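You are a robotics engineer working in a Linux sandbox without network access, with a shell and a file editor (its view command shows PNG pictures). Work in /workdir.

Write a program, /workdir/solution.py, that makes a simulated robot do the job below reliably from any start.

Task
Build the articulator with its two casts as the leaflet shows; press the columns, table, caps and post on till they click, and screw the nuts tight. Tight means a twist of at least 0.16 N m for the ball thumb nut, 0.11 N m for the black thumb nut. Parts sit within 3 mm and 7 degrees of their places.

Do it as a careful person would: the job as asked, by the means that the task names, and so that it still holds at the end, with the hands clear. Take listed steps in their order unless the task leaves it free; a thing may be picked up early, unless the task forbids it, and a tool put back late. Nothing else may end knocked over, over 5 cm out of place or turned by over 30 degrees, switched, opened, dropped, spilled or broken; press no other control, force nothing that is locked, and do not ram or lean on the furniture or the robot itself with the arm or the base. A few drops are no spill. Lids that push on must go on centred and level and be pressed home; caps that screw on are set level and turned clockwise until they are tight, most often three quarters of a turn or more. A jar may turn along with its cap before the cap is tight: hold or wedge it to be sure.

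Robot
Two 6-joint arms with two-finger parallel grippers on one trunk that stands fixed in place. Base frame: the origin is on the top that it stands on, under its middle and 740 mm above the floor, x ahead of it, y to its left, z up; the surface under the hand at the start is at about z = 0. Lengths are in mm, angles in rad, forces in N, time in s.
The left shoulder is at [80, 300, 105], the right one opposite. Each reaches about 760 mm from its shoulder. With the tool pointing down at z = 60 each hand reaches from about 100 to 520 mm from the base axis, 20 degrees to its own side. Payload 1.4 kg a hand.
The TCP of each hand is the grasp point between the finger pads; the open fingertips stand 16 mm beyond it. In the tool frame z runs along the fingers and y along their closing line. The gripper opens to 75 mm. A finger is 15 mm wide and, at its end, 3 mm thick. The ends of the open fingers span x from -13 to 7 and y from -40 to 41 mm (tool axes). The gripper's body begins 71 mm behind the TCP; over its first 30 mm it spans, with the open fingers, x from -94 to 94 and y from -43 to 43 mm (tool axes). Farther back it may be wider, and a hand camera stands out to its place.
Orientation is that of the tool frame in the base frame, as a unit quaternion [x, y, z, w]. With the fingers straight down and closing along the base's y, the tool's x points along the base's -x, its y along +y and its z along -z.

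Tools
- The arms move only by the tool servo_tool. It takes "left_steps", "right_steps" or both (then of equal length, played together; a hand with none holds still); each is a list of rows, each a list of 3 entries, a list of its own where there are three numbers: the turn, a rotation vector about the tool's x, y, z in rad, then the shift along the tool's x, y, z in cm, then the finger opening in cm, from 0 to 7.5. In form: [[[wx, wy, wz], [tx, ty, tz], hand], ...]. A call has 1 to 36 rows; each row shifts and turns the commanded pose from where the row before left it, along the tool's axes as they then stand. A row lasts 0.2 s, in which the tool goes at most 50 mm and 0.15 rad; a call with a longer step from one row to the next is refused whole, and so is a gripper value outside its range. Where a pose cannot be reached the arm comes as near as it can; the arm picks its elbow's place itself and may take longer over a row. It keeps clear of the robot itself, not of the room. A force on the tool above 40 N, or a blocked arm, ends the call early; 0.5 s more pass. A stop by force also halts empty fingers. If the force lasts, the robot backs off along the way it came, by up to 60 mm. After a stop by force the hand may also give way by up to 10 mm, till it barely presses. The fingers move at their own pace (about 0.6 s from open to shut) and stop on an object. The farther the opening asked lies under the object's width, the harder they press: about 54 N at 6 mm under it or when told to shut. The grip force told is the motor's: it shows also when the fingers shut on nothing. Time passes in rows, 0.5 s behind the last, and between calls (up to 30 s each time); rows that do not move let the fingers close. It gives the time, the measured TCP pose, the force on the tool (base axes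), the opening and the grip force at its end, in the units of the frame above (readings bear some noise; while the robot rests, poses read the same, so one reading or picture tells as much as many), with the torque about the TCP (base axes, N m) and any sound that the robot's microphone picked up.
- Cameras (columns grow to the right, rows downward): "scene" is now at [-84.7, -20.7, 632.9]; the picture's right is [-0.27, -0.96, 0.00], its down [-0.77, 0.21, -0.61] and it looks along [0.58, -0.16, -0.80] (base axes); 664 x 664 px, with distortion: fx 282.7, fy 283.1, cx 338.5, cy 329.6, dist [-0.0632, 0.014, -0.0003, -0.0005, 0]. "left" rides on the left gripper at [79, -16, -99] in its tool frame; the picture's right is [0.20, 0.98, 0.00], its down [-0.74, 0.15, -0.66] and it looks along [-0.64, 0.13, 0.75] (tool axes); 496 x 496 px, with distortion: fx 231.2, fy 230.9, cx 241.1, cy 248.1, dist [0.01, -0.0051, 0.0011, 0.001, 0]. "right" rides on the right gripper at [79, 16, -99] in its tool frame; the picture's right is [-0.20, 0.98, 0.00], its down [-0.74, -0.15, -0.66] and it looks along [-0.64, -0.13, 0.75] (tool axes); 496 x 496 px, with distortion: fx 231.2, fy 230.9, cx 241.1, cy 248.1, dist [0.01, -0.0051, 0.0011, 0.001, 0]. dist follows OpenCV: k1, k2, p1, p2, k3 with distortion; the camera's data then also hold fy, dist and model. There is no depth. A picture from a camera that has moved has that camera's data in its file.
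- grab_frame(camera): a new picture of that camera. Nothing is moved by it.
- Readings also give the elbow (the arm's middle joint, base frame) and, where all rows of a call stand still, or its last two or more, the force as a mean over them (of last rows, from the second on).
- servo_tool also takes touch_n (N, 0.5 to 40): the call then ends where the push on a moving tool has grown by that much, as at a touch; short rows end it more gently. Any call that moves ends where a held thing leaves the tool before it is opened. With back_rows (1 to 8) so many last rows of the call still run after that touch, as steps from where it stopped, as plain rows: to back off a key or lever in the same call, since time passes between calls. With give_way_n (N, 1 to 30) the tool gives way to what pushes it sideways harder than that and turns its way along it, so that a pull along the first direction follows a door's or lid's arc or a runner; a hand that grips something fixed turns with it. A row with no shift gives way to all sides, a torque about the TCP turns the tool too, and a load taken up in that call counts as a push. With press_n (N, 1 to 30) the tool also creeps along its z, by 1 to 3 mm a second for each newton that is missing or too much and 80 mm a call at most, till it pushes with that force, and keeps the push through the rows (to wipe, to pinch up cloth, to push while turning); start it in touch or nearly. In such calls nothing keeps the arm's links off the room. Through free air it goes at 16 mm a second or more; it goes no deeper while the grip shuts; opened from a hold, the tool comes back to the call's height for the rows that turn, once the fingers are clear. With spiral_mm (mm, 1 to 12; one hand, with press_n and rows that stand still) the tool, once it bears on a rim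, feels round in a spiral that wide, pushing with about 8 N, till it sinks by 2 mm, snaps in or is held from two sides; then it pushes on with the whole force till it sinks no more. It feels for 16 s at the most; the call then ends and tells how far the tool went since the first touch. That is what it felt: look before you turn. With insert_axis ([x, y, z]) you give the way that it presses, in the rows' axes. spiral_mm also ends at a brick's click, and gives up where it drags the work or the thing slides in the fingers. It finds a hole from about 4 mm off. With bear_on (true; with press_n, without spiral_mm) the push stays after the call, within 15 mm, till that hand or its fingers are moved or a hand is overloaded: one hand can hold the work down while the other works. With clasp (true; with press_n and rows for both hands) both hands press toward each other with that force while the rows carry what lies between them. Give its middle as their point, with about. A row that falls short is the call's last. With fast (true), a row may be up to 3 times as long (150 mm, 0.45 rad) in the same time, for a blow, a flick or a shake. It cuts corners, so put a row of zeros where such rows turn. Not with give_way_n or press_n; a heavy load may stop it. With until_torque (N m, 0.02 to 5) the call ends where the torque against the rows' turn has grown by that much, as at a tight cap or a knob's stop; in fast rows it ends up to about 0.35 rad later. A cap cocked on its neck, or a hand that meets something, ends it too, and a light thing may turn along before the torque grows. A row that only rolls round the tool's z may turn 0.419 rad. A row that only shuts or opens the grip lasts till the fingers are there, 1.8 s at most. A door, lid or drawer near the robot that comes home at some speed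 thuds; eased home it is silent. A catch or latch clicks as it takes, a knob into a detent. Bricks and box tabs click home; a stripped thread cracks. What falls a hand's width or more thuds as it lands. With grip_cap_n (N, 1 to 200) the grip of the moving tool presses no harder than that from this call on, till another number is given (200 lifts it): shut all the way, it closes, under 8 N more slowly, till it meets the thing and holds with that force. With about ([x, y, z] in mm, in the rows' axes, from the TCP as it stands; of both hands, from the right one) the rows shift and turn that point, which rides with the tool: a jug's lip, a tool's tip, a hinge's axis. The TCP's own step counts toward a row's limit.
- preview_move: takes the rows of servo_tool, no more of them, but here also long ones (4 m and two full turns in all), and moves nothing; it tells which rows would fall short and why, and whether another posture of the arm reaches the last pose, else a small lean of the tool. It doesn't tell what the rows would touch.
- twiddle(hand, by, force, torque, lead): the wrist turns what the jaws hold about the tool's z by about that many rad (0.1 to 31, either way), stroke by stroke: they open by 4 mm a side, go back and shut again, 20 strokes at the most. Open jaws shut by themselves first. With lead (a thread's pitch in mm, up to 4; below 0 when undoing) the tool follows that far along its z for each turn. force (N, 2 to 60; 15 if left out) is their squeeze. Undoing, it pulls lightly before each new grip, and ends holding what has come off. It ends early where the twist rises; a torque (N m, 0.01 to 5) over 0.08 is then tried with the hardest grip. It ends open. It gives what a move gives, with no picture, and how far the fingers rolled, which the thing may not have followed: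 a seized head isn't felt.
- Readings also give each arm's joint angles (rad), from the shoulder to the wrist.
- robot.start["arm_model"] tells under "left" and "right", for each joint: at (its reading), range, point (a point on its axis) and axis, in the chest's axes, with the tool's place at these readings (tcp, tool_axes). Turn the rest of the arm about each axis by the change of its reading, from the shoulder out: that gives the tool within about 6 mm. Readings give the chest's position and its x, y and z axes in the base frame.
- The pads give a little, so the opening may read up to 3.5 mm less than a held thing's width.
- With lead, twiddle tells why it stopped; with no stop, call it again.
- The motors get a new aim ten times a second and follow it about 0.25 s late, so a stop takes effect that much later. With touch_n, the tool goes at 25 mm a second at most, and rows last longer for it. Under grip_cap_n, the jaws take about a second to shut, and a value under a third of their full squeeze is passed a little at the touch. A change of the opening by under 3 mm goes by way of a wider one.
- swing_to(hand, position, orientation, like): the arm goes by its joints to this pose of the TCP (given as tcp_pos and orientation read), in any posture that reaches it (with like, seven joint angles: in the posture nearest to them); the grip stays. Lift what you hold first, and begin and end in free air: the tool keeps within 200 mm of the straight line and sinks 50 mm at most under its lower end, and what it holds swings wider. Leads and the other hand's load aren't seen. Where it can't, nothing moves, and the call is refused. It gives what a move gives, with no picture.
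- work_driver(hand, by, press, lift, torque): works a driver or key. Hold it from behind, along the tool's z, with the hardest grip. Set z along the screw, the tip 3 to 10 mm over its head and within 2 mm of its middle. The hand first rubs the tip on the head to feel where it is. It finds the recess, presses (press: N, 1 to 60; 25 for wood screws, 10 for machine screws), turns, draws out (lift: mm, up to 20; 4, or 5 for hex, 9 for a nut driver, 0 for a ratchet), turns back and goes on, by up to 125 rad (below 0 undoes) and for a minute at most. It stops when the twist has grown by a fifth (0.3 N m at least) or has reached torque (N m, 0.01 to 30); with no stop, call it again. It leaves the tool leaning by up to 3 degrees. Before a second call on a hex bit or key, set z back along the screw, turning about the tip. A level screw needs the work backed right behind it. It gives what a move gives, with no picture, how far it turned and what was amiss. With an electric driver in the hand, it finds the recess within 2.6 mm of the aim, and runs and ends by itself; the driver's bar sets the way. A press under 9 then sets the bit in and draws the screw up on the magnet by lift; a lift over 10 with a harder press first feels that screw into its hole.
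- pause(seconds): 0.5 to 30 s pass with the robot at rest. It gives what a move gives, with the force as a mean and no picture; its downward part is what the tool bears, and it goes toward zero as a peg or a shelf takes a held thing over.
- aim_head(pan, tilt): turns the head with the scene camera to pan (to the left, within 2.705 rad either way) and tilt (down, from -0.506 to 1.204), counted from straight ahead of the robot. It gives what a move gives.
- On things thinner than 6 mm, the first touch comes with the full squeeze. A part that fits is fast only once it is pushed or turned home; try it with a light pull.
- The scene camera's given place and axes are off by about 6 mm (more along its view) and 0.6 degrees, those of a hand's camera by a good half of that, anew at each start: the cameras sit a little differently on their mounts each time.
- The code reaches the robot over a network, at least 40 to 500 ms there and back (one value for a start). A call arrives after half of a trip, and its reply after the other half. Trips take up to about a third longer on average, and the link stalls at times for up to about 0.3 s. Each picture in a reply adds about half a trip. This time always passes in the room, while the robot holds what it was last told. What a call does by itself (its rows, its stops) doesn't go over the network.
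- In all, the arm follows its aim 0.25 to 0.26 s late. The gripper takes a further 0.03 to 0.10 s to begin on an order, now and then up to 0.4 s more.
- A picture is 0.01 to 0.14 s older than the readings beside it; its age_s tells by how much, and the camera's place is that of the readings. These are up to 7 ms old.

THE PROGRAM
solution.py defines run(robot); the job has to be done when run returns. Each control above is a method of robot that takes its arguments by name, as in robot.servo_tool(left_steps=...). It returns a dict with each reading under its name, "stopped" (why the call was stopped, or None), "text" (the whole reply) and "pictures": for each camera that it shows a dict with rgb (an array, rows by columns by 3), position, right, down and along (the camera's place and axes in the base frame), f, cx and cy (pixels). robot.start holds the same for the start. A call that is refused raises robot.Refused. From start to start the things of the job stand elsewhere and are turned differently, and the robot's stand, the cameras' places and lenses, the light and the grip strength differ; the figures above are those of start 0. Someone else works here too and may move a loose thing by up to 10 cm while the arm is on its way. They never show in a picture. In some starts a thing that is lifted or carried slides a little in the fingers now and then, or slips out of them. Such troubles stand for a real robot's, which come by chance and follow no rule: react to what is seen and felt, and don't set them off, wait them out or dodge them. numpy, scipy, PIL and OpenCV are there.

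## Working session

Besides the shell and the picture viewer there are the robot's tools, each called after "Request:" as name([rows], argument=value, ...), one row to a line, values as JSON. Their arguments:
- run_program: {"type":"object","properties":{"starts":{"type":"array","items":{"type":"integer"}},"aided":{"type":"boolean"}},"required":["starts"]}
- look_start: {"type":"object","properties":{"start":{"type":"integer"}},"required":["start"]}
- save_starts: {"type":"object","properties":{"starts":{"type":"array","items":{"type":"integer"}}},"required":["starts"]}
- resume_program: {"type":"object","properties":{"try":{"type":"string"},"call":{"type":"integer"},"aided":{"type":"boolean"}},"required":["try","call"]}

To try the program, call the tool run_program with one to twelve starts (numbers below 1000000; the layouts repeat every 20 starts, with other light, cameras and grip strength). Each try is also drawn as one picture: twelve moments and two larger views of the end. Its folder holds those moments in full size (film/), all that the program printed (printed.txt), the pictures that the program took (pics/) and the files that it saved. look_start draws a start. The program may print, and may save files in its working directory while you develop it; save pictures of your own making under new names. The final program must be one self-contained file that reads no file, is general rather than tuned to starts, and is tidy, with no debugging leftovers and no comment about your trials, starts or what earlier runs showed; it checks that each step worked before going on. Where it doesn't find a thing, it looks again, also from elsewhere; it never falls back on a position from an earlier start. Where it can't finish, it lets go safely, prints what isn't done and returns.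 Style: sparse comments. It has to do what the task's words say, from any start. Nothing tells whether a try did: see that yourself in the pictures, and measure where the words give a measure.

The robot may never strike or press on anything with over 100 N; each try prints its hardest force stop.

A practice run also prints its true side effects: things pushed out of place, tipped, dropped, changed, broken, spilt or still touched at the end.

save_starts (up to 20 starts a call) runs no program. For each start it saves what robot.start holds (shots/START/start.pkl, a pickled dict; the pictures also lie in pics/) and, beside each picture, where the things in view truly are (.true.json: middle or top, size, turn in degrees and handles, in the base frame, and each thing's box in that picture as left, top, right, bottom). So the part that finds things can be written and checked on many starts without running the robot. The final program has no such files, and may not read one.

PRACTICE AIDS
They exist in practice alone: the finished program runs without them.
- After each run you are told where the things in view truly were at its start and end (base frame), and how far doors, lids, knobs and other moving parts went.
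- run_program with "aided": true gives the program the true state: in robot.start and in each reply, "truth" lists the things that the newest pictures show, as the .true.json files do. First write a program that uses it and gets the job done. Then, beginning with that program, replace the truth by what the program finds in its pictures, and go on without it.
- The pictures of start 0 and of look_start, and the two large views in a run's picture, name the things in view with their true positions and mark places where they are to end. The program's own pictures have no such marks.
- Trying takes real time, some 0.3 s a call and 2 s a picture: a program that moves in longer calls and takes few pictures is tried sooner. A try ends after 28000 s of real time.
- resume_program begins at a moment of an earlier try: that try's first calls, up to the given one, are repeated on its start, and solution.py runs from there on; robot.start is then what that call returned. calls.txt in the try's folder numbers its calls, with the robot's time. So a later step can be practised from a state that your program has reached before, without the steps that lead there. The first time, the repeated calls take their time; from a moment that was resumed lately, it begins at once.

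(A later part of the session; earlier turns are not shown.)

```bash
cd /workdir; cat src/h_arms.py
```

```text
# ---------------------------------------------------------------- moving

DOWN = np.diag([-1., 1., -1.])
MAST = (np.zeros(3), np.array([-30., 0, 600]), 45)


class Trouble(Exception):
    """A step did not work."""


class Defeat(Exception):
    """The job cannot go on."""


def pointing(yaw, pitch):
    """Tool axes with the fingers pitched forward from straight down."""
    return rot(UP * yaw) @ rot((0, -pitch, 0)) @ DOWN


def above(world, hand, T, height, near=None, lean=1., room=.04):
    """The joint readings for a pose over T that leans forward as little as the arm needs; None out of reach."""
    pitch, side = 0., cross(unit((T[:3, 3] - world.chains[hand].point[0]) * (1, 1, 0)), UP)
    while pitch < lean:
        q = world.joints(hand, nudge(T, np.r_[height * UP, pitch * side]), near)
        if world.room(hand, q) > room:
            return q
        pitch += min(room + .003 - world.room(hand, q), .06)
    return None


def from_rod(points, rod):
    a, b, radius = rod
    share = np.clip((points - a) @ (b - a) / ((b - a) @ (b - a)), 0, 1)
    return np.linalg.norm(points - a - share[:, None] * (b - a), axis=1).min(initial=1e3) - radius


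class Space:
    """What a hand and its load have to keep clear of: the things, the robot, and all that lies behind the board."""
    FAR = 30.

    def __init__(self, world, hand, gap, load=None, without=(), alone=False, floor=0.):
        self.world, self.hand, self.floor, self.stride = world, hand, floor, 24 if load else 40
        self.bodies = [(hand_shape(hand, round(gap)), np.eye(4))]
        if load:
            self.bodies.append((world.shape(load), world.relative(load, hand)[0]))
        self.corners = np.concatenate([carry(T, shape.cloud[::3]) for shape, T in self.bodies[1:]] + [self.bodies[0][0].corners])
        names = dict.fromkeys(world.things() + world.family('base') * bool(world.nodes['base'].parent))
        self.things = [(world.shape(n), world.at(n)) for n in names if n not in ('board', load, *without)]
        self.cloud = np.concatenate([np.empty((0, 3))] + [carry(T, shape.cloud) for shape, T in self.things])
        self.sparse = self.cloud[thinned(self.cloud, 12)]
        other = HANDS[hand == 'left']
        limbs = world.rods(other) + [(*carry(world.at(other), [(0, 0, -30), (0, 0, -110)]), 100)]
        self.rods = [MAST, (*limbs[0][:2], 90)] + limbs * (not alone)
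        self.board = world.at('board') if world.known('board') else None

    def clearance(self, q):
        T, joints = self.world.tool(self.hand, q)
        corners = carry(T, self.corners)
        own = [(joints[0] - 60 * UP, joints[1], 55), (joints[1], joints[2], 53)]
        least = min([from_rod(corners, rod) for rod in self.rods + own] + [from_rod(joints[3:5], rod) - 50 for rod in self.rods]
                    + [from_rod(self.sparse, (joints[3], joints[i], 50)) for i in (2, 4, 5)])
        if self.board is not None:
            local = carry(inv(self.board), np.r_[corners, joints[3:5] - (15, 0, 58)])
            ground = BOARD.low[2] * (abs(local[:, :2]) > BOARD.high[:2] + 4).any(1)
            least = min(least, (local[:, 2] - ground).min() - self.floor, BACK - (local[:, 0] * np.sign(self.board[0, 0])).max())
        for shape, local in self.bodies:
            least = shape.distance(carry(inv(T @ local), self.cloud), min(least, self.FAR))
        for shape, place in self.things if least < 6 else ():
            least = shape.distance(carry(inv(place), corners), least)
        return least

    def walk(self, nodes, ends, margin):
        """Joint readings along straight legs with their clearances; None if they come too near something."""
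        path, first, last = [(nodes[0], ends[0])], *(self.world.tool(self.hand, q)[0][:3, 3] for q in (nodes[0], nodes[-1]))
        for a, b in zip(nodes, nodes[1:]):
            done = 0
            while done < 1:
                T, J, _ = self.world.chains[self.hand].forward(path[-1][0])
                rate = J @ (b - a)
                step = np.clip(4 + 1.2 * path[-1][1], 6, self.stride)
                done = min(1, done + 1 / max(norm(rate[:3]) / step, norm(rate[3:]) / min(step / 120, .135), 1e-6))
                q = a + (b - a) * done
                here, clear = self.world.tool(self.hand, q)[0][:3, 3], self.clearance(q)
                if clear < min(margin, ends[0] - 1 + .15 * norm(here - first), ends[1] - 1 + .15 * norm(here - last)):
                    return None
                path.append((q, clear))
        return [q for q, _ in path[1:]]

    def route(self, start, goal):
        """A free way between two postures: straight, else over raised poses, else by chance; or None."""
        world, hand, chance = self.world, self.hand, np.random.default_rng(0)
        ends, heights = [self.clearance(q) for q in (start, goal)], (0, 25, 50, 90, 140)
        out, back = ([[]] + [[above(world, hand, world.tool(hand, q)[0], h, q) for h in sorted({25, top})] for top in heights[1:]]
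                     for q in (start, goal))
        plain, wild = [out[i] + back[k][::-1] for i, k in sorted(product(range(5), repeat=2), key=sum)], []
        for _ in range(60):
            jitter = [q + chance.normal(size=6) * (.15, .25, .25, .3, .1, .2) - .25 * np.eye(6)[1] for q in (start, goal)]
            wild.append(out[chance.integers(2)] + jitter + back[chance.integers(2)])
        for ways, margin in ((plain, 14), (plain, 8), (wild, 8), (plain, 3), (wild, 3)):
            for vias in ways:
                path = all(world.room(hand, q) > .03 for q in vias) and self.walk([start, *vias, goal], ends, margin)
                if path:
                    return [start, *path]
        return None


class Arms:
    """Moves the hands to true poses, and keeps track of the commanded ones, of their loads and of what is heard."""

    def __init__(self, robot, world):
        self.robot, self.world, self.aim, self.heard = robot, world, dict(world.read), []
        self.opening, self.load, self.fallen = dict.fromkeys(HANDS, 75.), dict.fromkeys(HANDS), set()

    def listen(self, reply):
        self.heard += re.findall('snap|click|pop|crack', str(reply.get('heard', '')))
        return reply

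    def clicked(self):
        return self.heard[-1:] in (['snap'], ['click'])

    def play(self, hand, path, free=True, **options):
        """Runs rows through a list of joint readings and openings. In free air, later moves make up for the lag."""
        world, aim, rows, pace = self.world, self.aim[hand], [], 2 if options.get('fast') else 1
        for goal in path:
            if np.isscalar(goal):
                self.opening[hand] = float(np.clip(goal, 0, 75))
            T = aim if np.isscalar(goal) else world.chains[hand].forward(goal)[0]
            step, aim = (inv(aim) @ T).round(9), T
            count = int(max(norm(step[:3, 3]) / 49, norm(rotvec(step)) / .148) / pace) + 1
            turn, shift = rotvec(step) / count, step[:3, 3] / count / 10
            rows += [[turn.tolist(), (rot(-turn * k) @ shift).tolist(), self.opening[hand] / 10] for k in range(count)]
        for i in range(0, len(rows), 36):
            reply = dict(self.listen(self.robot.servo_tool(**{hand + '_steps': rows[i:i + 36]}, **options)))
            world.sense(reply)
            reply['stopped'] = reply['stopped'] or 'out of reach' * ('out of reach' in reply['text'])
            if reply['stopped']:
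                break
        lag = between(aim, world.read[hand])
        if not reply['stopped']:
            lag *= .6 * free * 4 / max(norm(lag[:3]), 4)
        elif "on the row's line" in reply['stopped']:
            lag *= (0, 0, 1, 0, 0, 0)
        self.aim[hand] = nudge(aim, lag)
        if self.load[hand] and world.gap[hand] < 3:
            name, self.load[hand] = self.load[hand], None
            world.forget(name)
            self.fallen.add(name)
            raise Trouble(f'the {name} slipped out of the {hand} hand')
        return reply

    def line(self, hand, *goals, step=12., **options):
        """Goes along straight lines from the commanded pose through true poses; a number among them is a new opening."""
        world, path = self.world, []
        q = world.chains[hand].solve(self.aim[hand], world.q[hand])
        q = world.q[hand] if q is None else q
        start = world.tool(hand, q)[0]
        for goal in goals:
            if np.isscalar(goal):
                path.append(goal)
                continue
            way = between(start, goal)
            count = int(max(norm(way[:3]), 130 * norm(way[3:])) / step) + 1
            for k in range(count):
                q = above(world, hand, nudge(start, way * (k + 1) / count), 0, q, .12, .005)
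                if q is None:
                    raise Trouble(f'out of reach of the {hand} hand')
                path.append(q)
            start = goal
        return self.play(hand, path, **options)

    def lift(self, hand, height, *first):
        q = above(self.world, hand, self.world.at(hand), height, self.world.q[hand])
        if q is not None or first:
            self.line(hand, *first, self.world.at(hand) if q is None else self.world.tool(hand, q)[0], step=8)

    def travel(self, hand, goal, opening=None, floor=0.):
        """Goes round whatever is in the way to the joint readings goal."""
        if goal is None:
            raise Trouble(f'out of reach of the {hand} hand')
        if opening is not None and not self.load[hand]:
            self.opening[hand] = float(opening)
        for _ in range(3):
            space = Space(self.world, hand, max(self.world.gap[hand], self.opening[hand]), self.load[hand], floor=floor)
            path = space.route(self.world.q[hand], goal)
            if not path:
                if space.clearance(self.world.q[hand]) > 3:
                    break
                self.lift(hand, 25)
                continue
            stopped = self.play(hand, path[1:])['stopped']
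            if not stopped:
                return
            if stopped != 'out of reach':
                passed = np.argmin([norm(q - self.world.q[hand]) for q in path])
                self.play(hand, path[max(passed - 1, 0)::-1][:3])
                raise Trouble(f'the {hand} hand is blocked')
        raise Trouble(f'no free way for the {hand} hand')

    def park(self, hand, floor=0.):
        """Draws a hand back to its own side."""
        goal = np.array([-.35, -.15, 1.6, 1.3, np.pi / 2, 0])
        if abs(self.world.q[hand] - goal).max() > .1:
            self.travel(hand, goal, floor=floor)
```

```bash
cd /workdir; cat src/k_job.py
```

```text
# ---------------------------------------------------------------- the job

TRIES, PRESSES = 14, 3
DROPS = (0, 22)
FEELERS = ((0, 0), (0, 0), (1.7, 0), (-1.7, 0), (0, 1.7), (0, -1.7))
# How far aside and how tilted a part may look, by its kind of joint, and still be on its pegs.
LEEWAY = {'rest': (2.5, .1), 'pin': (5, .1), 'click': (6, .2), 'screw': (6, .2)}


class Job:
    def __init__(self, robot):
        self.world, self.chance = World(robot.start, SHAPES), np.random.default_rng(0)
        self.arms = Arms(robot, self.world)
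        self.eyes = Eyes(robot, self.world, self.arms)
        self.balks, self.presses = 0, Counter()

    def seat_of(self, name):
        return self.world.at(PARTS[name].on) @ pose(PARTS[name].seat)

    def miss(self, name, target=None):
        """How far a part is from its seat, or from another target."""
        T = self.world.at(name)
        return between(nearest(self.seat_of(name) if target is None else target, PARTS[name].turns, T), T)

    def engaged(self, name):
        """How far a part reaches over its pegs or into its hole."""
        off = self.miss(name)
        return max(PARTS[name].depth - off[2], 0) * (norm(off[:2]) < 15 and off[2] > -5)

    def on_peg(self, name):
        part = PARTS[name]
        if not (self.world.known(name) and self.world.known(part.on)) or name in self.arms.load.values():
            return False
        off, (shift, tilt) = self.miss(name), LEEWAY[part.joint]
        aside = off[:2] + cross(off[3:], part.depth * UP * (name in PINS))[:2]
        return norm(aside) < shift and off[2] < part.depth and norm(off[3:]) < tilt

    def in_place(self, name):
        if name in self.eyes.fast:
            return self.world.known(name)
        return PARTS[name].joint in ('rest', 'pin') and self.on_peg(name) and self.miss(name)[2] < 2.5

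    def due(self):
        return [name for name in PARTS if not self.in_place(name)]

    def fasten(self, name):
        self.world.attach(name, PARTS[name].on)
        self.eyes.fast.add(name)

    def top(self, name, T):
        """How far a part stands up above the fingertips of a hand at T."""
        return carry(self.world.at(name), SHAPES[name].corners)[:, 2].max() - carry(T, PAD)[2] + 3

    def reach(self, name, plan):
        """Brings the open fingers round a part by sight. They keep the lean that was planned."""
        world, arms, eyes, hand, opening = self.world, self.arms, self.eyes, plan.hand, min(plan.grip.width + 14, 75)

        def goal(height=0.):
            T = nearest(world.at(name), TURNS[name], plan.pose @ inv(plan.grasp)) @ plan.grasp
            change = between(plan.pose, T)
            if not world.known(name) or norm(change[:3]) > 12 or norm(change[3:5]) > .15:
                raise Trouble(f'the {name} is not where it was')
            R = rot(UP * change[5]) @ plan.pose[:3, :3]
            return pose(carry(T, PAD) - R @ PAD + height * unit(UP - R[2, 1] * R[:, 1]), R)

        world.tried[hand].append(plan.pose)
        arms.park(HANDS[hand == 'left'])
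        top = self.top(name, plan.pose)
        arms.travel(hand, above(world, hand, goal(max(top + 12, 40)), 0), opening)
        world.loosen(name, spread(1, 0, 0, .03) * (world.nodes[name].parent == 'board'))
        eyes.confirm(hand, name)
        if self.in_place(name):
            raise Trouble(f'the {name} is in its place after all')
        q = above(world, hand, goal(), 0, world.q[hand], .08, .005)
        if q is None or Space(world, hand, opening, without=[name], alone=True).clearance(q) < -1.5:
            raise Trouble(f'no room for the {hand} hand at the {name}')
        arms.line(hand, goal(min(top + 3, 15)), goal(5))
        eyes.look(hand)
        arms.line(hand, goal(), step=3)
        if norm(carry(world.at(hand), PAD) - carry(goal(), PAD)) > 5:
            arms.lift(hand, top + 8)
            raise Trouble(f'the fingers do not get round the {name}')

    def check_grip(self, name, plan):
        if not -4.5 < self.world.gap[plan.hand] - plan.grip.width < 2:
            self.world.loosen(name, spread(4, 0, 0, .1))
            raise Trouble(f'missed the {name}')

    def take(self, name, plan, rise):
        world, arms, hand = self.world, self.arms, plan.hand
        self.reach(name, plan)
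        arms.play(hand, [0], False, grip_cap_n=200)
        self.check_grip(name, plan)
        twin = self.eyes.twin(name)
        if twin and (world.gap[hand] > TWIN_GAP) != (name == 'incisal table') and abs(plan.grasp[2, 1]) < .1:
            world.swap(name, twin)
            raise Trouble(f'this is the {twin}')
        if world.nodes[name].parent != 'board':
            world.loosen(world.root(name), spread(1, 0, 0, .015))
        # The fingers have centred the part and squared it to their pads.
        meant, middle, doubt = inv(plan.grasp), carry(plan.grasp, PAD), world.doubt(name, hand)
        seen = nearest(world.relative(name, hand)[0], TURNS[name], meant)
        R = rot((0, between(meant, seen)[4], 0)) @ meant[:3, :3]
        world.put(name, hand, pose(carry(seen, middle) * (1, 0, 1) - R @ middle, R), np.zeros(6))
        world.loosen(name, np.hypot((.8, .3, .6, .008, .012, .008), doubt * (1, 0, 1, 0, 1, 0)), middle)
        arms.load[hand], self.balks = name, 0
        if rise:
            self.presses[name] = 0
            arms.lift(hand, rise)

    def carrying(self, hand, target, like):
        """The hand's pose near like that brings its load to target."""
        name = self.arms.load[hand]
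        local = self.world.relative(name, hand)[0]
        T = nearest(target, TURNS[name], like @ local) @ inv(local)
        if norm(T[:3, 3] - like[:3, 3]) > 15:
            raise Trouble(f'the {name} or its place has moved')
        return T

    def watch(self, hand):
        """Looks at the load and at what it goes onto."""
        name, due = self.arms.load[hand], self.due()
        match = self.eyes.look(hand).matches.get(name)
        for other in self.due():
            if other not in due or not self.world.known('base'):
                raise Trouble(f'the {other} has lost its place')
        if telling(match) and match.edge < .5 and self.balks < 2:
            self.balks += 1
            raise Trouble(f'the {name} has turned in the fingers')

    def align(self, hand, target, like, height):
        """Brings the load down to a height over its target by sight."""
        for _ in range(3):
            goal = self.carrying(hand, target(), like)
            self.arms.line(hand, raised(goal, height + 6), raised(goal, height), step=6)
            self.watch(hand)
            off = self.miss(self.arms.load[hand], raised(target(), height))
            print('  off', off[:3], np.degrees(off[3:]), 'in hand', self.world.nodes[self.arms.load[hand]].local[:3, 3])
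            if norm(off[:2]) < 3.5 and off[2] > -4 and norm(off[3:]) < .04:
                return

    def bring(self, hand, like, height):
        """Carries the load over to a pose. A pin is first shown beside the base, where its shaft stands out."""
        world, name = self.world, self.arms.load[hand]
        world.tried[hand].append(like)
        self.arms.park(HANDS[hand == 'left'])
        out = unit((like[:3, 3] - carry(world.at('base'), SHAPES['base'].middle)) * (1, 1, 0))
        for aside in (45, 0) if name in PINS else (0,):
            self.arms.travel(hand, above(world, hand, pose(like[:3, 3] + aside * out, like[:3, :3]), height + 12))
            if aside or self.balks:
                world.loosen(name, (.5, .1, .5, .005, .03, .005), carry(inv(world.nodes[name].local), PAD))
            self.watch(hand)

    def release(self, hand, drop=0.):
        world, arms, name = self.world, self.arms, self.arms.load[hand]
        arms.load[hand] = None
        arms.lift(hand, self.top(name, world.at(hand)) + 8, raised(world.at(hand), -.5), world.gap[hand] + 9)
        world.sink(name, drop)
        world.loosen(name, spread(0, drop / 4, drop / 600, 0))
        self.eyes.confirm(hand, name)

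    def spots(self, name, count=5):
        spots = free_spots(self.world, name)
        return [spots[i] for i in self.chance.choice(8 * count, count, replace=False)]

    def set_down(self, hand, ends=None):
        world, name = self.world, self.arms.load[hand]
        local = world.relative(name, hand)[0]
        space = Space(world, hand, min(world.gap[hand] + 9, 75), without=[name], alone=True)
        place = ends and stance(space, ends(inv(local)), 15) or stance(space, restings(world, name, inv(local), self.spots(name, 9)), 15)
        if not place:
            raise Trouble(f'no place to set the {name} down')
        target = raised(place.pose @ local, -1)
        self.bring(hand, place.pose, 7)
        self.align(hand, lambda: target, place.pose, 7)
        self.arms.line(hand, raised(self.carrying(hand, target, place.pose), -3), step=2, free=False, touch_n=10)
        world.attach(name, 'board')
        world.loosen(name, spread(.7, 1.5, .02, .02))
        self.release(hand)

    def settle(self, name, sigma, height=0., about=(0, 0, 0)):
        """Takes in that a part is at, or straight over, its seat."""
        part = PARTS[name]
        seat = nearest(raised(pose(part.seat), height), part.turns, self.world.relative(name, part.on)[0])
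        self.world.expect(name, part.on, seat, sigma, about)

    def push(self, hand, goal, end, step):
        """Goes down till the load bears on something, and tells how far it then is from its seat.
        What may have caught on its peg is not given up, for lifting it would tear off what is under it."""
        name = self.arms.load[hand]
        part = PARTS[name]
        first = min(self.miss(name)[2] - 3, part.depth + 2)
        self.arms.line(hand, raised(goal, first), raised(goal, end), step=step, free=False, touch_n=14)
        if not (part.joint == 'click' and self.arms.clicked()):
            self.world.loosen('base', spread(.5, 0, 0, .006))
            (self.eyes.look if part.joint in ('click', 'screw') else self.watch)(hand)
        print('  seen', self.miss(name)[:3], np.degrees(self.miss(name)[3:]))
        return self.miss(name)

    def press(self, hand, goal):
        """Presses the load home, harder if it was pressed before."""
        self.arms.line(hand, raised(goal, -12 - 3 * self.presses[self.arms.load[hand]]), step=2, free=False)
        return True

    def press_again(self, name):
        """Takes a part on its peg anew, for it may have been held askew."""
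        plan = self.choose(name, 15)
        if not plan:
            return self.make_room(name)
        self.arms.heard.clear()
        self.take(name, plan, 0)
        self.press(plan.hand, self.carrying(plan.hand, self.seat_of(name), plan.pose))
        return self.finish(plan.hand)

    def lower(self, hand, like, target):
        """Lowers a part onto its pegs, and presses it on if it is to click. Where it bears on a tip, it is rubbed round once."""
        arms, name, rubbed = self.arms, self.arms.load[hand], False
        part = PARTS[name]
        rest, click = THREAD * (part.joint == 'screw'), part.joint == 'click'
        for count in range(4):
            off = self.push(hand, self.carrying(hand, target(), like), rest - 4, 2.5)
            if click and arms.clicked():
                return True
            goal = self.carrying(hand, target(), like)
            seated = norm(off[:2]) < LEEWAY[part.joint][0] and off[2] < (rest + .7 if rest else 3.5 if count or click else 1.8)
            if seated:
                return not click or self.press(hand, goal)
            if max(part.depth - 4, 4) < off[2] < part.depth + 2:
                if rubbed:
                    return False
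                spiral = [flat(yaw=heading(-off) + k * np.pi / 4)[:3, 0] * (1.8 + k / 6) + (off[2] - 3) * UP for k in range(13)]
                arms.line(hand, *[pose(shift) @ goal for shift in spiral], step=2, free=False)
                rubbed = True
        return False

    def thread(self, hand, like, target, drop):
        """Lowers a pin through the frame by stages. Once it is in, the hole tells where it is."""
        name = self.arms.load[hand]
        depth = PARTS[name].depth
        height = self.push(hand, self.carrying(hand, target(), like), depth - 12, 3)[2]
        for count in range(4 * (height < depth - 5)):
            self.world.loosen(name, spread(.5, 0, .005, 0))
            self.settle(name, spread(.6, 99, 1, 1), height, (depth - 5 - height) * UP)
            height = self.push(hand, self.carrying(hand, self.seat_of(name), like), max(height - 50, drop - 4), 4.5)[2]
            if height < drop + 2 + count / 2:
                return True
        return False

    def fit(self, hand, like, drop):
        """Seats the load. Each new try makes up for the last miss, and feels a little to another side."""
        arms, name, trim = self.arms, self.arms.load[hand], np.zeros(6)
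        part = PARTS[name]

        def target():
            return nudge(self.seat_of(name), trim)

        self.bring(hand, like, part.depth + 7)
        for feeler in np.array(FEELERS) * (1 + self.balks / 2):
            trim[:2] += carry(flat(yaw=yaw_of(like)), (*feeler, 0))[:2]
            arms.heard.clear()
            self.align(hand, target, like, part.depth + 7)
            if self.thread(hand, like, target, drop) if name in PINS else self.lower(hand, like, target):
                return self.finish(hand)
            trim[:2] = np.clip(.7 * (trim[:2] - self.miss(name)[:2]), -1.5, 1.5)
        self.balks += 1
        arms.lift(hand, part.depth + 8)
        if name in PLAIN and name in arms.fallen and self.balks > 1:
            self.world.flip(name)
        raise Trouble(f'the {name} does not go on')

    def finish(self, hand):
        """Lets a seated part go, and checks how it sits."""
        world, name = self.world, self.arms.load[hand]
        part = PARTS[name]
        if part.joint == 'click':
            world.loosen(name, spread(1, 1, .01, .01))
            world.loosen('base', spread(.5, 0, 0, .006))
            self.settle(name, spread(.7, 1, .02, 1))
        world.attach(name, part.on)
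        world.loosen(name, spread(.7, 1.5, .02, .02))
        self.release(hand, self.miss(name)[2] * (name in PINS))
        print('  ends', world.nodes[name].local[:3, 3], np.degrees(rotvec(world.nodes[name].local)))
        if part.joint == 'click':
            self.presses[name] += PRESSES if self.arms.clicked() else 1
        self.accept(name)
        if not self.on_peg(name):
            raise Trouble(f'the {name} does not sit right')
        if part.joint == 'click' and not self.arms.clicked():
            raise Trouble(f'no click was heard from the {name}')

    def accept(self, name):
        """Books a part that has clicked on or lies in its place, and what it now covers.
        A click between two calls goes unheard, so a part that stays down after some hard presses counts too."""
        world, part = self.world, PARTS[name]
        if self.presses[name] >= PRESSES and self.on_peg(name) and self.miss(name)[2] < 4:
            self.fasten(name)
            self.settle(name, spread(.1, .2, .003, 1))
        elif name in PINS and self.in_place(name):
            world.put(name, part.on, pose(part.seat), np.zeros(6))
            world.loosen(name, spread(.2, .3, .01, 0), (part.depth - 5) * UP)
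        elif self.in_place(name):
            self.settle(name, spread(.8, .6, .008, 1))
        if name in COVERS and self.on_peg(name):
            self.fasten(COVERS[name])

    def twisting(self, name):
        """The plan for the hand that can turn farthest about a nut, and its poses along a stroke."""
        world, grip, best = self.world, PARTS[name].grips[0], (None, [])
        G = grasp(grip, np.pi / 2, 0) @ pose((2.5, 0, 0))
        for hand in HANDS:
            space, run = Space(world, hand, grip.width + 12, without=[name], alone=True), []
            poses = [T @ G for T in alike(self.seat_of(name), 0)[::-1]]
            postures = [above(world, hand, T, THREAD, lean=.06, room=.01) for T in poses]
            free = [q is not None and abs(q[5]) < 1.9 and space.clearance(q) > 1 for q in postures]
            for T, ok in list(zip(poses, free)) * 2:
                run = run + [T] if ok else []
                best = (hand, run) if len(run) > len(best[1]) else best
        if len(best[1]) < 4:
            raise Trouble(f'no room to turn the {name}')
        return Plan(0, best[0], grip, G, best[1][0], None), best[1]

    def stroke(self, name, plan, run, **options):
        """Grips a nut and turns it, bearing on it a little so that nothing under it is pulled off; then goes back."""
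        world, arms, hand = self.world, self.arms, plan.hand
        poses = [nearest(world.at(name), 0, T @ inv(plan.grasp)) @ plan.grasp for T in run]
        low = min(world.at(hand)[2, 3] - poses[0][2, 3], 0) - (3.5 if options.get('fast') else 1.5)
        reply = arms.line(hand, poses[0], 0, *[raised(T, low) for T in poses], free=False, **options)
        self.check_grip(name, plan)
        done = int(np.argmin([norm(between(T, world.at(hand))[3:]) for T in poses]))
        arms.line(hand, raised(world.at(hand), -1), plan.grip.width + 10, *poses[done::-1], step=36, fast=True)
        world.sink(name, min(done / 24, max(self.miss(name)[2], 0)))
        world.loosen(name, spread(.05, .4, .002, 0))
        world.loosen('base', spread(1, 0, 0, .02))
        self.eyes.look(hand, [name])
        print('  stroke', done, self.miss(name)[:3], 'M', reply[hand + '_moment'][2], options, reply['stopped'][:50], 'base', world.nodes['base'].local[:2, 3], np.degrees(yaw_of(world.nodes['base'].local)).round(2))
        return reply[hand + '_moment'][2], 'torque grew' in reply['stopped']

    def screw(self, name):
        """Runs a nut down in long, light strokes. Once it is snug, short and firm ones go on till two have met enough twist.
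        The fingers would slip before the thread could strip."""
        plan, run = self.twisting(name)
        enough, snug, proofs, idle, heights = TIGHT[name] + .06, 0, 0, [.09], []
        squeeze, extra = 4200 * enough / plan.grip.width, 0
        self.reach(name, plan)
        while proofs < 2 and self.on_peg(name) and (len(heights) < 12 or heights[-1] < heights[-12] - .4):
            heights.append(self.miss(name)[2])
            if snug:
                twist, stopped = self.stroke(name, plan, run[:4], step=12, grip_cap_n=squeeze + extra, until_torque=enough)
            else:
                brake = {'until_torque': .1} if heights[-1] < 1.5 else {}
                twist, stopped = self.stroke(name, plan, run, step=36, grip_cap_n=22, fast=True, **brake)
            if heights[-1] > 3:
                idle.append(twist)
            elif snug and (stopped or twist > np.median(idle) + enough - .03):
                snug, proofs = 2, proofs + 1
            elif stopped or twist > np.median(idle) + .06:
                snug, extra = 2, min(extra + 4 * bool(snug), 12)
            else:
                snug, proofs = max(snug - 1, 0), 0
        if proofs == 2:
            self.fasten(name)
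        self.arms.lift(plan.hand, self.top(name, self.world.at(plan.hand)) + 8)

    def make_room(self, name):
        """For a part that cannot be taken: looks at it again, and moves a loose neighbour away."""
        world = self.world
        self.eyes.inspect(name)
        cloud = carry(world.at(name), SHAPES[name].cloud)
        gaps = {other: SHAPES[other].distance(carry(inv(world.at(other)), cloud), 60) for other in self.due()
                if other != name and world.known(other) and world.nodes[other].parent == 'board'}
        for other in sorted(gaps, key=gaps.get)[:3]:
            spots = self.spots(other)
            plan = gaps[other] < 45 and plan_move(world, other, 15, lambda G: restings(world, other, G, spots), 15)
            if plan:
                self.take(other, plan, 15)
                return self.set_down(plan.hand, plan.ends)
        raise Trouble(f'no way to take the {name}')

    def seatings(self, name, G, lift=0.):
        """The hand's poses at a part's seat. A pin may be let go higher, to drop the rest of its way."""
        seats = np.array(alike(self.seat_of(name), PARTS[name].turns))
        return [option for drop in DROPS[:None if name in PINS else 1]
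                for option in priced([raised(T, lift + drop) @ G for T in seats], drop / 16)]

    def choose(self, name, rise):
        """Plans to seat a part, or to set it more upright; else to lay it where one of these can be done, or anywhere."""
        world, spots = self.world, self.spots(name)

        def headway(places=None):
            most = tilt_of(places[0] if places else world.at(name)) - .3
            return (plan_move(world, name, rise, lambda G: self.seatings(name, G), PARTS[name].depth + 8, places)
                    or plan_move(world, name, rise, lambda G: restings(world, name, G, spots, most), 15, places))

        plan = headway()
        if not plan:
            places = layings(world, name, self.spots(name, 10))
            later = headway(places)
            plan = later and plan_move(world, name, rise, nearings(places, later.pose @ inv(later.grasp), TURNS[name]), 15)
        return plan or plan_move(world, name, rise, lambda G: restings(world, name, G, spots), 15)

    def add(self, name):
        """Takes the next action toward seating a part."""
        world, arms, part, ends = self.world, self.arms, PARTS[name], None
        for hand, load in arms.load.items():
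            if load and (load != name or self.balks > 1):
                return self.set_down(hand)
        self.accept(name)
        if self.in_place(name):
            return None
        if part.joint == 'screw' and self.on_peg(name):
            return self.screw(name)
        if part.joint == 'click' and self.on_peg(name) and self.presses[name] < PRESSES:
            return self.press_again(name)
        if name not in arms.load.values():
            rise = 42 if world.nodes[name].parent == 'rack' else 15 + self.engaged(name)
            plan = self.choose(name, rise)
            if not plan:
                return self.make_room(name)
            self.take(name, plan, rise)
            ends = plan.ends
        hand = world.nodes[name].parent
        space = Space(world, hand, min(world.gap[hand] + 9, 75), without=[name], alone=True)
        place = stance(space, self.seatings(name, inv(world.nodes[name].local), 2.5), part.depth + 3)
        if not place:
            return self.set_down(hand, ends)
        drop = (place.pose @ world.nodes[name].local - self.seat_of(name))[2, 3] - 2.5
        return self.fit(hand, raised(place.pose, -drop), drop)

    def free_hands(self):
        """Draws a load off its pegs; opens and lifts a hand that has shut without a load."""
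        for hand, load in self.arms.load.items():
            if load and self.engaged(load):
                self.arms.lift(hand, self.engaged(load) + 15)
            elif not load and self.arms.opening[hand] == 0:
                self.arms.lift(hand, 30, max(self.world.gap[hand] + 12, 30))

    def work(self):
        tries = Counter()
        self.eyes.discover()
        while self.due():
            name = self.due()[0]
            if not tries[name]:
                self.world.tried = {hand: [] for hand in HANDS}
            tries[name] += 1
            if tries[name] > TRIES:
                raise Defeat(f'giving up on the {name}')
            try:
                self.free_hands()
                self.eyes.search()
                if self.due()[:1] == [name]:
                    self.add(name)
            except Trouble as trouble:
                print(trouble)

    def wind_up(self, hand):
        """Sets down what a hand still holds, and draws it back."""
        for step in (self.free_hands, lambda: self.arms.load[hand] and self.set_down(hand), lambda: self.arms.park(hand)):
            try:
                step()
            except (Trouble, self.arms.robot.Refused) as trouble:
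                print(trouble)


def run(robot):
    job = Job(robot)
    try:
        job.work()
    except (Trouble, Defeat, robot.Refused) as trouble:
        print(trouble)
    for hand in HANDS:
        job.wind_up(hand)
    print('Not done: ' + ', '.join(job.due()) if job.due() else 'The articulator is built.')
```

```bash
cd /workdir; cat src/i_plan.py src/j_eyes.py
```

```text
# ---------------------------------------------------------------- choosing grips

Stance = namedtuple('Stance', 'cost pose')
Plan = namedtuple('Plan', 'cost hand grip grasp pose ends')
PAD = np.array([.5, 0, 13.5])
SLANT = 1.08
DEAR = 20.


def grasp(grip, way, pitch):
    """The hand's pose in a part's frame."""
    R, beyond = pointing(way - np.pi / 2, pitch), 2.8 * abs(np.cos(pitch)) + 5.7 * abs(np.sin(pitch))
    heights = min(grip.low + beyond, grip.high - 1), (grip.low + grip.high) / 2, max(grip.high - beyond - 2, grip.low)
    return pose((grip.x, grip.y, heights[np.searchsorted((1, 2), abs(pitch))]) - R @ PAD, R)


def slant(T):
    return np.pi - tilt_of(T)


def alike(T, turns):
    """The poses in which a part looks as it does at T."""
    return [T @ flat(yaw=2 * np.pi * k / (turns or 24)) for k in range(turns or 24)]


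def nearest(T, turns, like):
    """Of the poses in which a part looks as it does at T, the one nearest to like."""
    yaw = yaw_of(inv(T) @ like)
    return T @ flat(yaw=np.round(yaw * turns / (2 * np.pi)) * 2 * np.pi / turns if turns else yaw)


def priced(poses, extra=0.):
    """The poses in which a hand could work at the board, each with a cost for its lean."""
    poses = np.array(poses)
    lean, roll = np.arccos(np.clip(-poses[:, 2, 2], -1, 1)), abs(poses[:, 2, 1])
    cost = extra + .45 * lean + 2 * roll ** 2
    return [Stance(cost[i], poses[i]) for i in np.flatnonzero((lean < SLANT) & (roll < .5))]


def stance(space, options, rise, limit=DEAR):
    """The cheapest of the options that is free and in reach, also when raised by rise. What was tried before costs more."""
    world, hand, found, best = space.world, space.hand, [], None
    for cost, T in options:
        q = world.joints(hand, T) if cost < limit else None
        high = world.joints(hand, raised(T, rise), q) if world.room(hand, q) > .06 else None
        if world.room(hand, high) > .03:
            room = min(world.room(hand, q), world.room(hand, high))
            cost += sum(.3 * np.exp(-norm(between(T, S) / (40, 40, 40, .5, .5, .5)) ** 2) for S in world.tried[hand])
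            found.append((cost + 2 * max(.2 - room, 0) + .08 * q[5] ** 2 + .15 * (q[4] - np.pi / 2) ** 2 + max(1.1 - q[2], 0), T, q))
    for cost, T, q in sorted(found, key=lambda f: f[0]):
        if cost < limit and space.clearance(q) > .8:
            clear = min(space.clearance(world.joints(hand, raised(T, h), q)) for h in (7, (7 + rise) / 2, rise))
            cost += .06 * max(8 - clear, 0) + .3 * max(3 - clear, 0)
            if clear > 1.2 and cost < limit:
                best, limit = Stance(cost, T), cost
    return best


def plan_move(world, name, rise, ends, end_rise, places=None):
    """The best hand and grip for taking a part to one of the hand's poses that ends(grasp) lists, or None.
    With places, the part is thought to lie at the best of these."""
    part, best, limit = PARTS[name], None, DEAR
    sources = places or alike(world.at(name) @ flat(yaw=heading(world.at(name)[2]) * (part.turns == 0)), part.turns)
    spaces = {(hand, grip): [Space(world, hand, min(grip.width + 14, 75), without=[name] * bool(places), alone=True),
                             Space(world, hand, min(grip.width + 8, 75), without=[name], alone=True)]
              for hand, grip in product(HANDS, part.grips)}
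    for pitch, grip in product(np.radians(sorted(range(176, -177, -8), key=abs)), part.grips):
        for way in [np.pi / 2] if grip.way is None else [grip.way, grip.way + np.pi]:
            G = grasp(grip, way, pitch)
            picks = priced(np.array(sources) @ G, .15 * part.grips.index(grip))
            options = ends(G) if picks else []
            for hand in HANDS if options else ():
                pick = stance(spaces[hand, grip][0], picks, rise, limit - min(end.cost for end in options))
                end = pick and stance(spaces[hand, grip][1], options, end_rise, limit - pick.cost)
                if end:
                    limit = pick.cost + end.cost
                    best = Plan(limit, hand, grip, G, pick.pose, ends)
    return best


def free_spots(world, name):
    """Empty places on the board, the nearest to the base first."""
    board = world.at('board')
    cloud = np.concatenate([carry(world.at(n), world.shape(n).cloud[::3]) for n in world.things() if n not in ('board', name)])
    spots = [pose(carry(board, (x, y, 0))) for x, y in product(range(-100, 101, 25), range(-300, 301, 25))]
    room = [np.linalg.norm(cloud[:, :2] - T[:2, 3], axis=1).min() - world.shape(name).radius for T in spots]
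    cost = [norm(T[:3, 3] - world.at('base')[:3, 3]) + 8 * max(35 - r, 0) for T, r in zip(spots, room)]
    return [spots[i] for i in np.argsort(cost)]


def spread_over(spots, T):
    return np.array([spot @ swing @ T for spot, swing in product(spots, alike(np.eye(4), 16))])


def restings(world, name, G, spots, most=np.pi):
    """The hand's poses that set a part down as upright as the grasp allows, and turned so that it is easy to take again."""
    shape, found = SHAPES[name], []
    for lean in {min(slant(G), lean) for lean in (SLANT - .01, .9, .75, .5, .2)}:
        T = shape.lying(toward(G[:3, 2], -UP, slant(G) - lean))
        rest = shape.settle(T[2, :3])
        if angle(rest, UP) <= most:
            ends = spread_over(spots, raised(T, 1))
            facing = (1 - ends[:, :3, 0] @ world.at('base')[:3, 0]) * bool(TURNS[name]) if rest[2] > .9 else (1 + ends[:, 0, 2]) * (rest[2] > -.9)
            found += priced(ends @ G, 3 * angle(rest, UP) + 2 * angle(rest, T[2, :3]) + .5 * facing)
    return found


def layings(world, name, spots):
    """Poses at the spots in which a part rests the same way up as now."""
    up = SHAPES[name].settle(world.at(name)[2, :3])
    T = max(rests(name), key=lambda T: T[2, :3] @ up if TURNS[name] else -abs(T[2, 2] - up[2]))
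    return [end for S in alike(T, TURNS[name] or 1 + (abs(up[2]) < .9)) for end in spread_over(spots, S)]


def nearings(places, wish, turns):
    """Lists for a grasp the hand's poses that lay a part at the places, the nearer to the wished one the cheaper."""
    steps = np.array([between(nearest(wish, turns, T), T) for T in places])
    cost = np.linalg.norm(steps[:, :3], axis=1) / 60 + 2 * np.linalg.norm(steps[:, 3:], axis=1)
    return lambda G: priced([raised(T, 1) @ G for T in places], cost)


# ---------------------------------------------------------------- looking

TWINS, TWIN_GAP = ['incisal table', 'black nut'], 29.7
STATIONS = [(-75, -250), (-75, -70), (-75, 90), (-75, 260), (35, -140), (35, -300), (35, 20), (35, 200)]
OUTSKIRTS = [(-160, -220), (-160, 200), (-20, -400), (-20, 380), (90, -220), (90, 100)]


class Eyes:
    """Keeps the world up to date from pictures."""

    def __init__(self, robot, world, arms):
        self.robot, self.world, self.arms, self.fast, self.chance = robot, world, arms, set(), np.random.default_rng(0)

    def missing(self):
        return [name for name in SHAPES if not self.world.nodes[name].known]

    def floor(self):
        """How high the missing things may stand."""
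        world = self.world
        return max([carry(world.relative(kin, name)[0], SHAPES[kin].corners)[:, 2].max()
                    for name in self.missing() for kin in world.family(name)], default=0)

    def look(self, camera, unsure=()):
        """Takes a picture and fits it. Unsure things are fitted after the rest; what is not there is marked missing."""
        world, held = self.world, self.arms.load.get(camera)
        view = View(world, camera, self.arms.listen(self.robot.grab_frame(camera=camera))['pictures'][camera])
        if view.hand and world.gap[camera] > 45 and not held and world.doubt(view.camera, camera)[:3].max() > .25:
            view.best_fit([camera])
        apart = [kin for name in [*unsure, *filter(None, self.arms.load.values())] for kin in world.family(name)]
        view.matches = view.best_fit([name for name in world.things() if name not in apart])
        view.balance()
        if view.hand and self.astray(view):
            world.loosen('base', spread(8, 0, 0, .08))
            view.matches.update(view.best_fit([name for name in world.things() if name not in apart]))
            if self.astray(view):
                self.lose(view, 'base')
        if held:
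            self.track(view, held)
        if view.quality(view.matches) > .6:
            poor = [name for name, match in view.matches.items() if telling(match) and not matched(match)]
            for name in [*unsure, *poor]:
                if world.known(name) and name not in ('board', held, *self.fast):
                    self.check(view, name, name in poor)
        return view

    def astray(self, view):
        """Whether the base, judged together with what is fast on it, is not where it should be."""
        matches = [match for name, match in view.matches.items() if (name == 'base' or name in self.fast) and match.share > .15]
        return sum(match.length for match in matches) > 300 and weighted(matches) < .58

    def track(self, view, name):
        """Fits the load unless it is mostly hidden. It counts as having slid in the fingers only where that matches clearly better."""
        world, before, best = self.world, self.world.save(), None
        pivot, up = carry(inv(world.nodes[name].local), PAD), world.at(view.hand)[2]
        for slide in (.15, 1.5, 5):
            world.restore(before)
            world.loosen(name, slide * np.array([.5, .05, 1, .002, .03, .002]), pivot, rot((0, np.arctan2(up[0], up[2]), 0)))
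            match = view.best_fit([name]).get(name)
            if not match or match.share < .28:
                break
            if best is None or match.edge > view.matches[name].edge + .03 + 6 / match.length + .05 * (name in PINS):
                best, view.matches[name] = world.save(), match
            if match.edge > .93:
                break
        world.restore(best or before)

    def check(self, view, name, moved):
        world, before = self.world, self.world.save()
        if moved:
            world.loosen(name, spread(2.5, 1.5 * (world.nodes[name].parent != 'board'), .04 * (name in PINS), .05))
        view.matches.update(view.best_fit(world.family(name)))
        if not matched(view.matches.get(name)):
            world.restore(before)
            if telling(view.matches.get(name)) and view.matches[name].edge < .45 and view.hand:
                self.lose(view, name)

    def lose(self, view, name):
        self.world.forget(name)
        self.find(view, self.missing())

    def confirm(self, hand, name):
        """Looks at one thing, and marks it missing unless it is seen."""
        view = self.look(hand, [name])
        if self.world.known(name) and name not in self.fast:
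            if not matched(view.matches.get(name)):
                self.lose(view, name)
            elif name in self.arms.fallen:
                view.face(name)

    def twin(self, name):
        """The loose thing that this one could be mistaken for."""
        return next((other for other in TWINS if name in TWINS and other != name and self.world.nodes[other].parent in ('board', None)), None)

    def find(self, view, names, lenient=False):
        """Things of a clear colour go first, so that they are not taken for the grey ones."""
        world = self.world
        for name in sorted(names, key=lambda n: (n != 'base', n in PINS, SHAPES[n].colour in GREYS, -SHAPES[n].radius * (n not in PINS))):
            name = name if name in self.missing() else self.twin(name)
            if name not in self.missing():
                continue
            before, twin, anyhow = world.save(), self.twin(name), name in PARTS and (lenient or world.nodes[name].parent is not None)
            found = Hunt(view, name, self.chance).findings(anyhow, lenient)
            if twin:
                world.swap(name, twin)
                world.loosen(name, spread(1, 0, 0, 0))
                found += [f._replace(merit=f.merit * (.8 if world.known(name) else 1)) for f in Hunt(view, twin, self.chance).findings(anyhow, lenient)]
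            best = max(found, key=lambda finding: finding.merit, default=None)
            world.restore(best.world if best else before)
            if best:
                view.matches[best.name] = best.match

    def survey(self, x, y):
        """Looks over the board from high above a place on it, or above a place nearer to the arm's middle reach."""
        world, arms = self.world, self.arms
        spot = carry(nearest(world.at('board'), 2, np.eye(4)), (x, y, 0))
        floor, hand = self.floor(), HANDS[int(spot[1] < 0)]
        out, space = (spot - world.chains[hand].point[0]) * (1, 1, 0), Space(world, hand, 75, arms.load[hand], alone=True)
        arms.park(HANDS[hand == 'left'], floor)
        for shift, height in product((0, 30, 60, 100), max(floor + 36, 130) + np.arange(0, 161, 40)):
            T = pose(spot + shift * unit(out) * np.sign(300 - norm(out)), pointing(.6 * heading(out), 0))
            goal = above(world, hand, T, height)
            if goal is not None and space.clearance(goal) > 18:
                arms.travel(hand, goal, 75, floor)
                break
        return self.look(hand)

    def overview(self):
        for hand in HANDS:
            self.arms.park(hand, self.floor())
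        return self.look('scene')

    def discover(self):
        """Finds the board and the coloured things from the head, and the rest from the hands."""
        for hand in HANDS:
            View(self.world, hand, self.robot.start['pictures'][hand]).best_fit([hand])
            self.arms.play(hand, [self.world.q[hand] - np.eye(6)[1] * lift for lift in (.03, .08, .16, .25)])
        for pan, tilt in ((None, None), (0, 1.05), (-.3, 1.15)):
            if pan is not None:
                self.world.sense(self.robot.aim_head(pan=pan, tilt=tilt))
                self.world.nodes['scene'].known = False
            view = self.overview()
            if view.find_board() and view.find_board() and matched(view.best_fit(['board']).get('board')):
                self.find(view, [n for n in self.missing() if n == 'base' or n not in PINS and SHAPES[n].colour not in GREYS])
                self.world.loosen_alone('board', spread(3, 1, 0, .01))
                for name in self.world.family('board')[1:]:
                    self.world.loosen(name, spread(1.5, 0, 0, .03))
                return
            self.world.nodes['board'].known = False
        raise Defeat('the board was not found')

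    def hint(self, name):
        """Where on the board a thing was last."""
        world = self.world
        return carry(inv(nearest(world.at('board'), 2, np.eye(4))) @ world.at(name), SHAPES[name].middle)[:2]

    def inspect(self, name):
        """Looks afresh for a thing where it is believed to be."""
        self.world.forget(name)
        self.search()

    def search(self):
        """Looks for what is missing: where it was last, where the head sees it, and all over the board."""
        world = self.world
        for lenient in (False, True):
            seen_before = [name for name in self.missing() if world.nodes[name].parent]
            stations = STATIONS + lenient * OUTSKIRTS
            for name in seen_before[:1]:
                self.find(self.survey(*self.hint(name) + self.chance.normal(0, 12, 2)), self.missing(), lenient)
                if name in self.missing():
                    self.find(self.overview(), [name])
                    if name in self.missing():
                        stations = sorted(stations, key=lambda spot: norm(spot - self.hint(name)))
                    else:
                        world.forget(name)
                        stations = [self.hint(name)] + stations
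            for station in stations:
                if not self.missing():
                    return
                self.find(self.survey(*station), self.missing(), lenient)
        if self.missing():
            raise Defeat('not found: ' + ', '.join(self.missing()))
```

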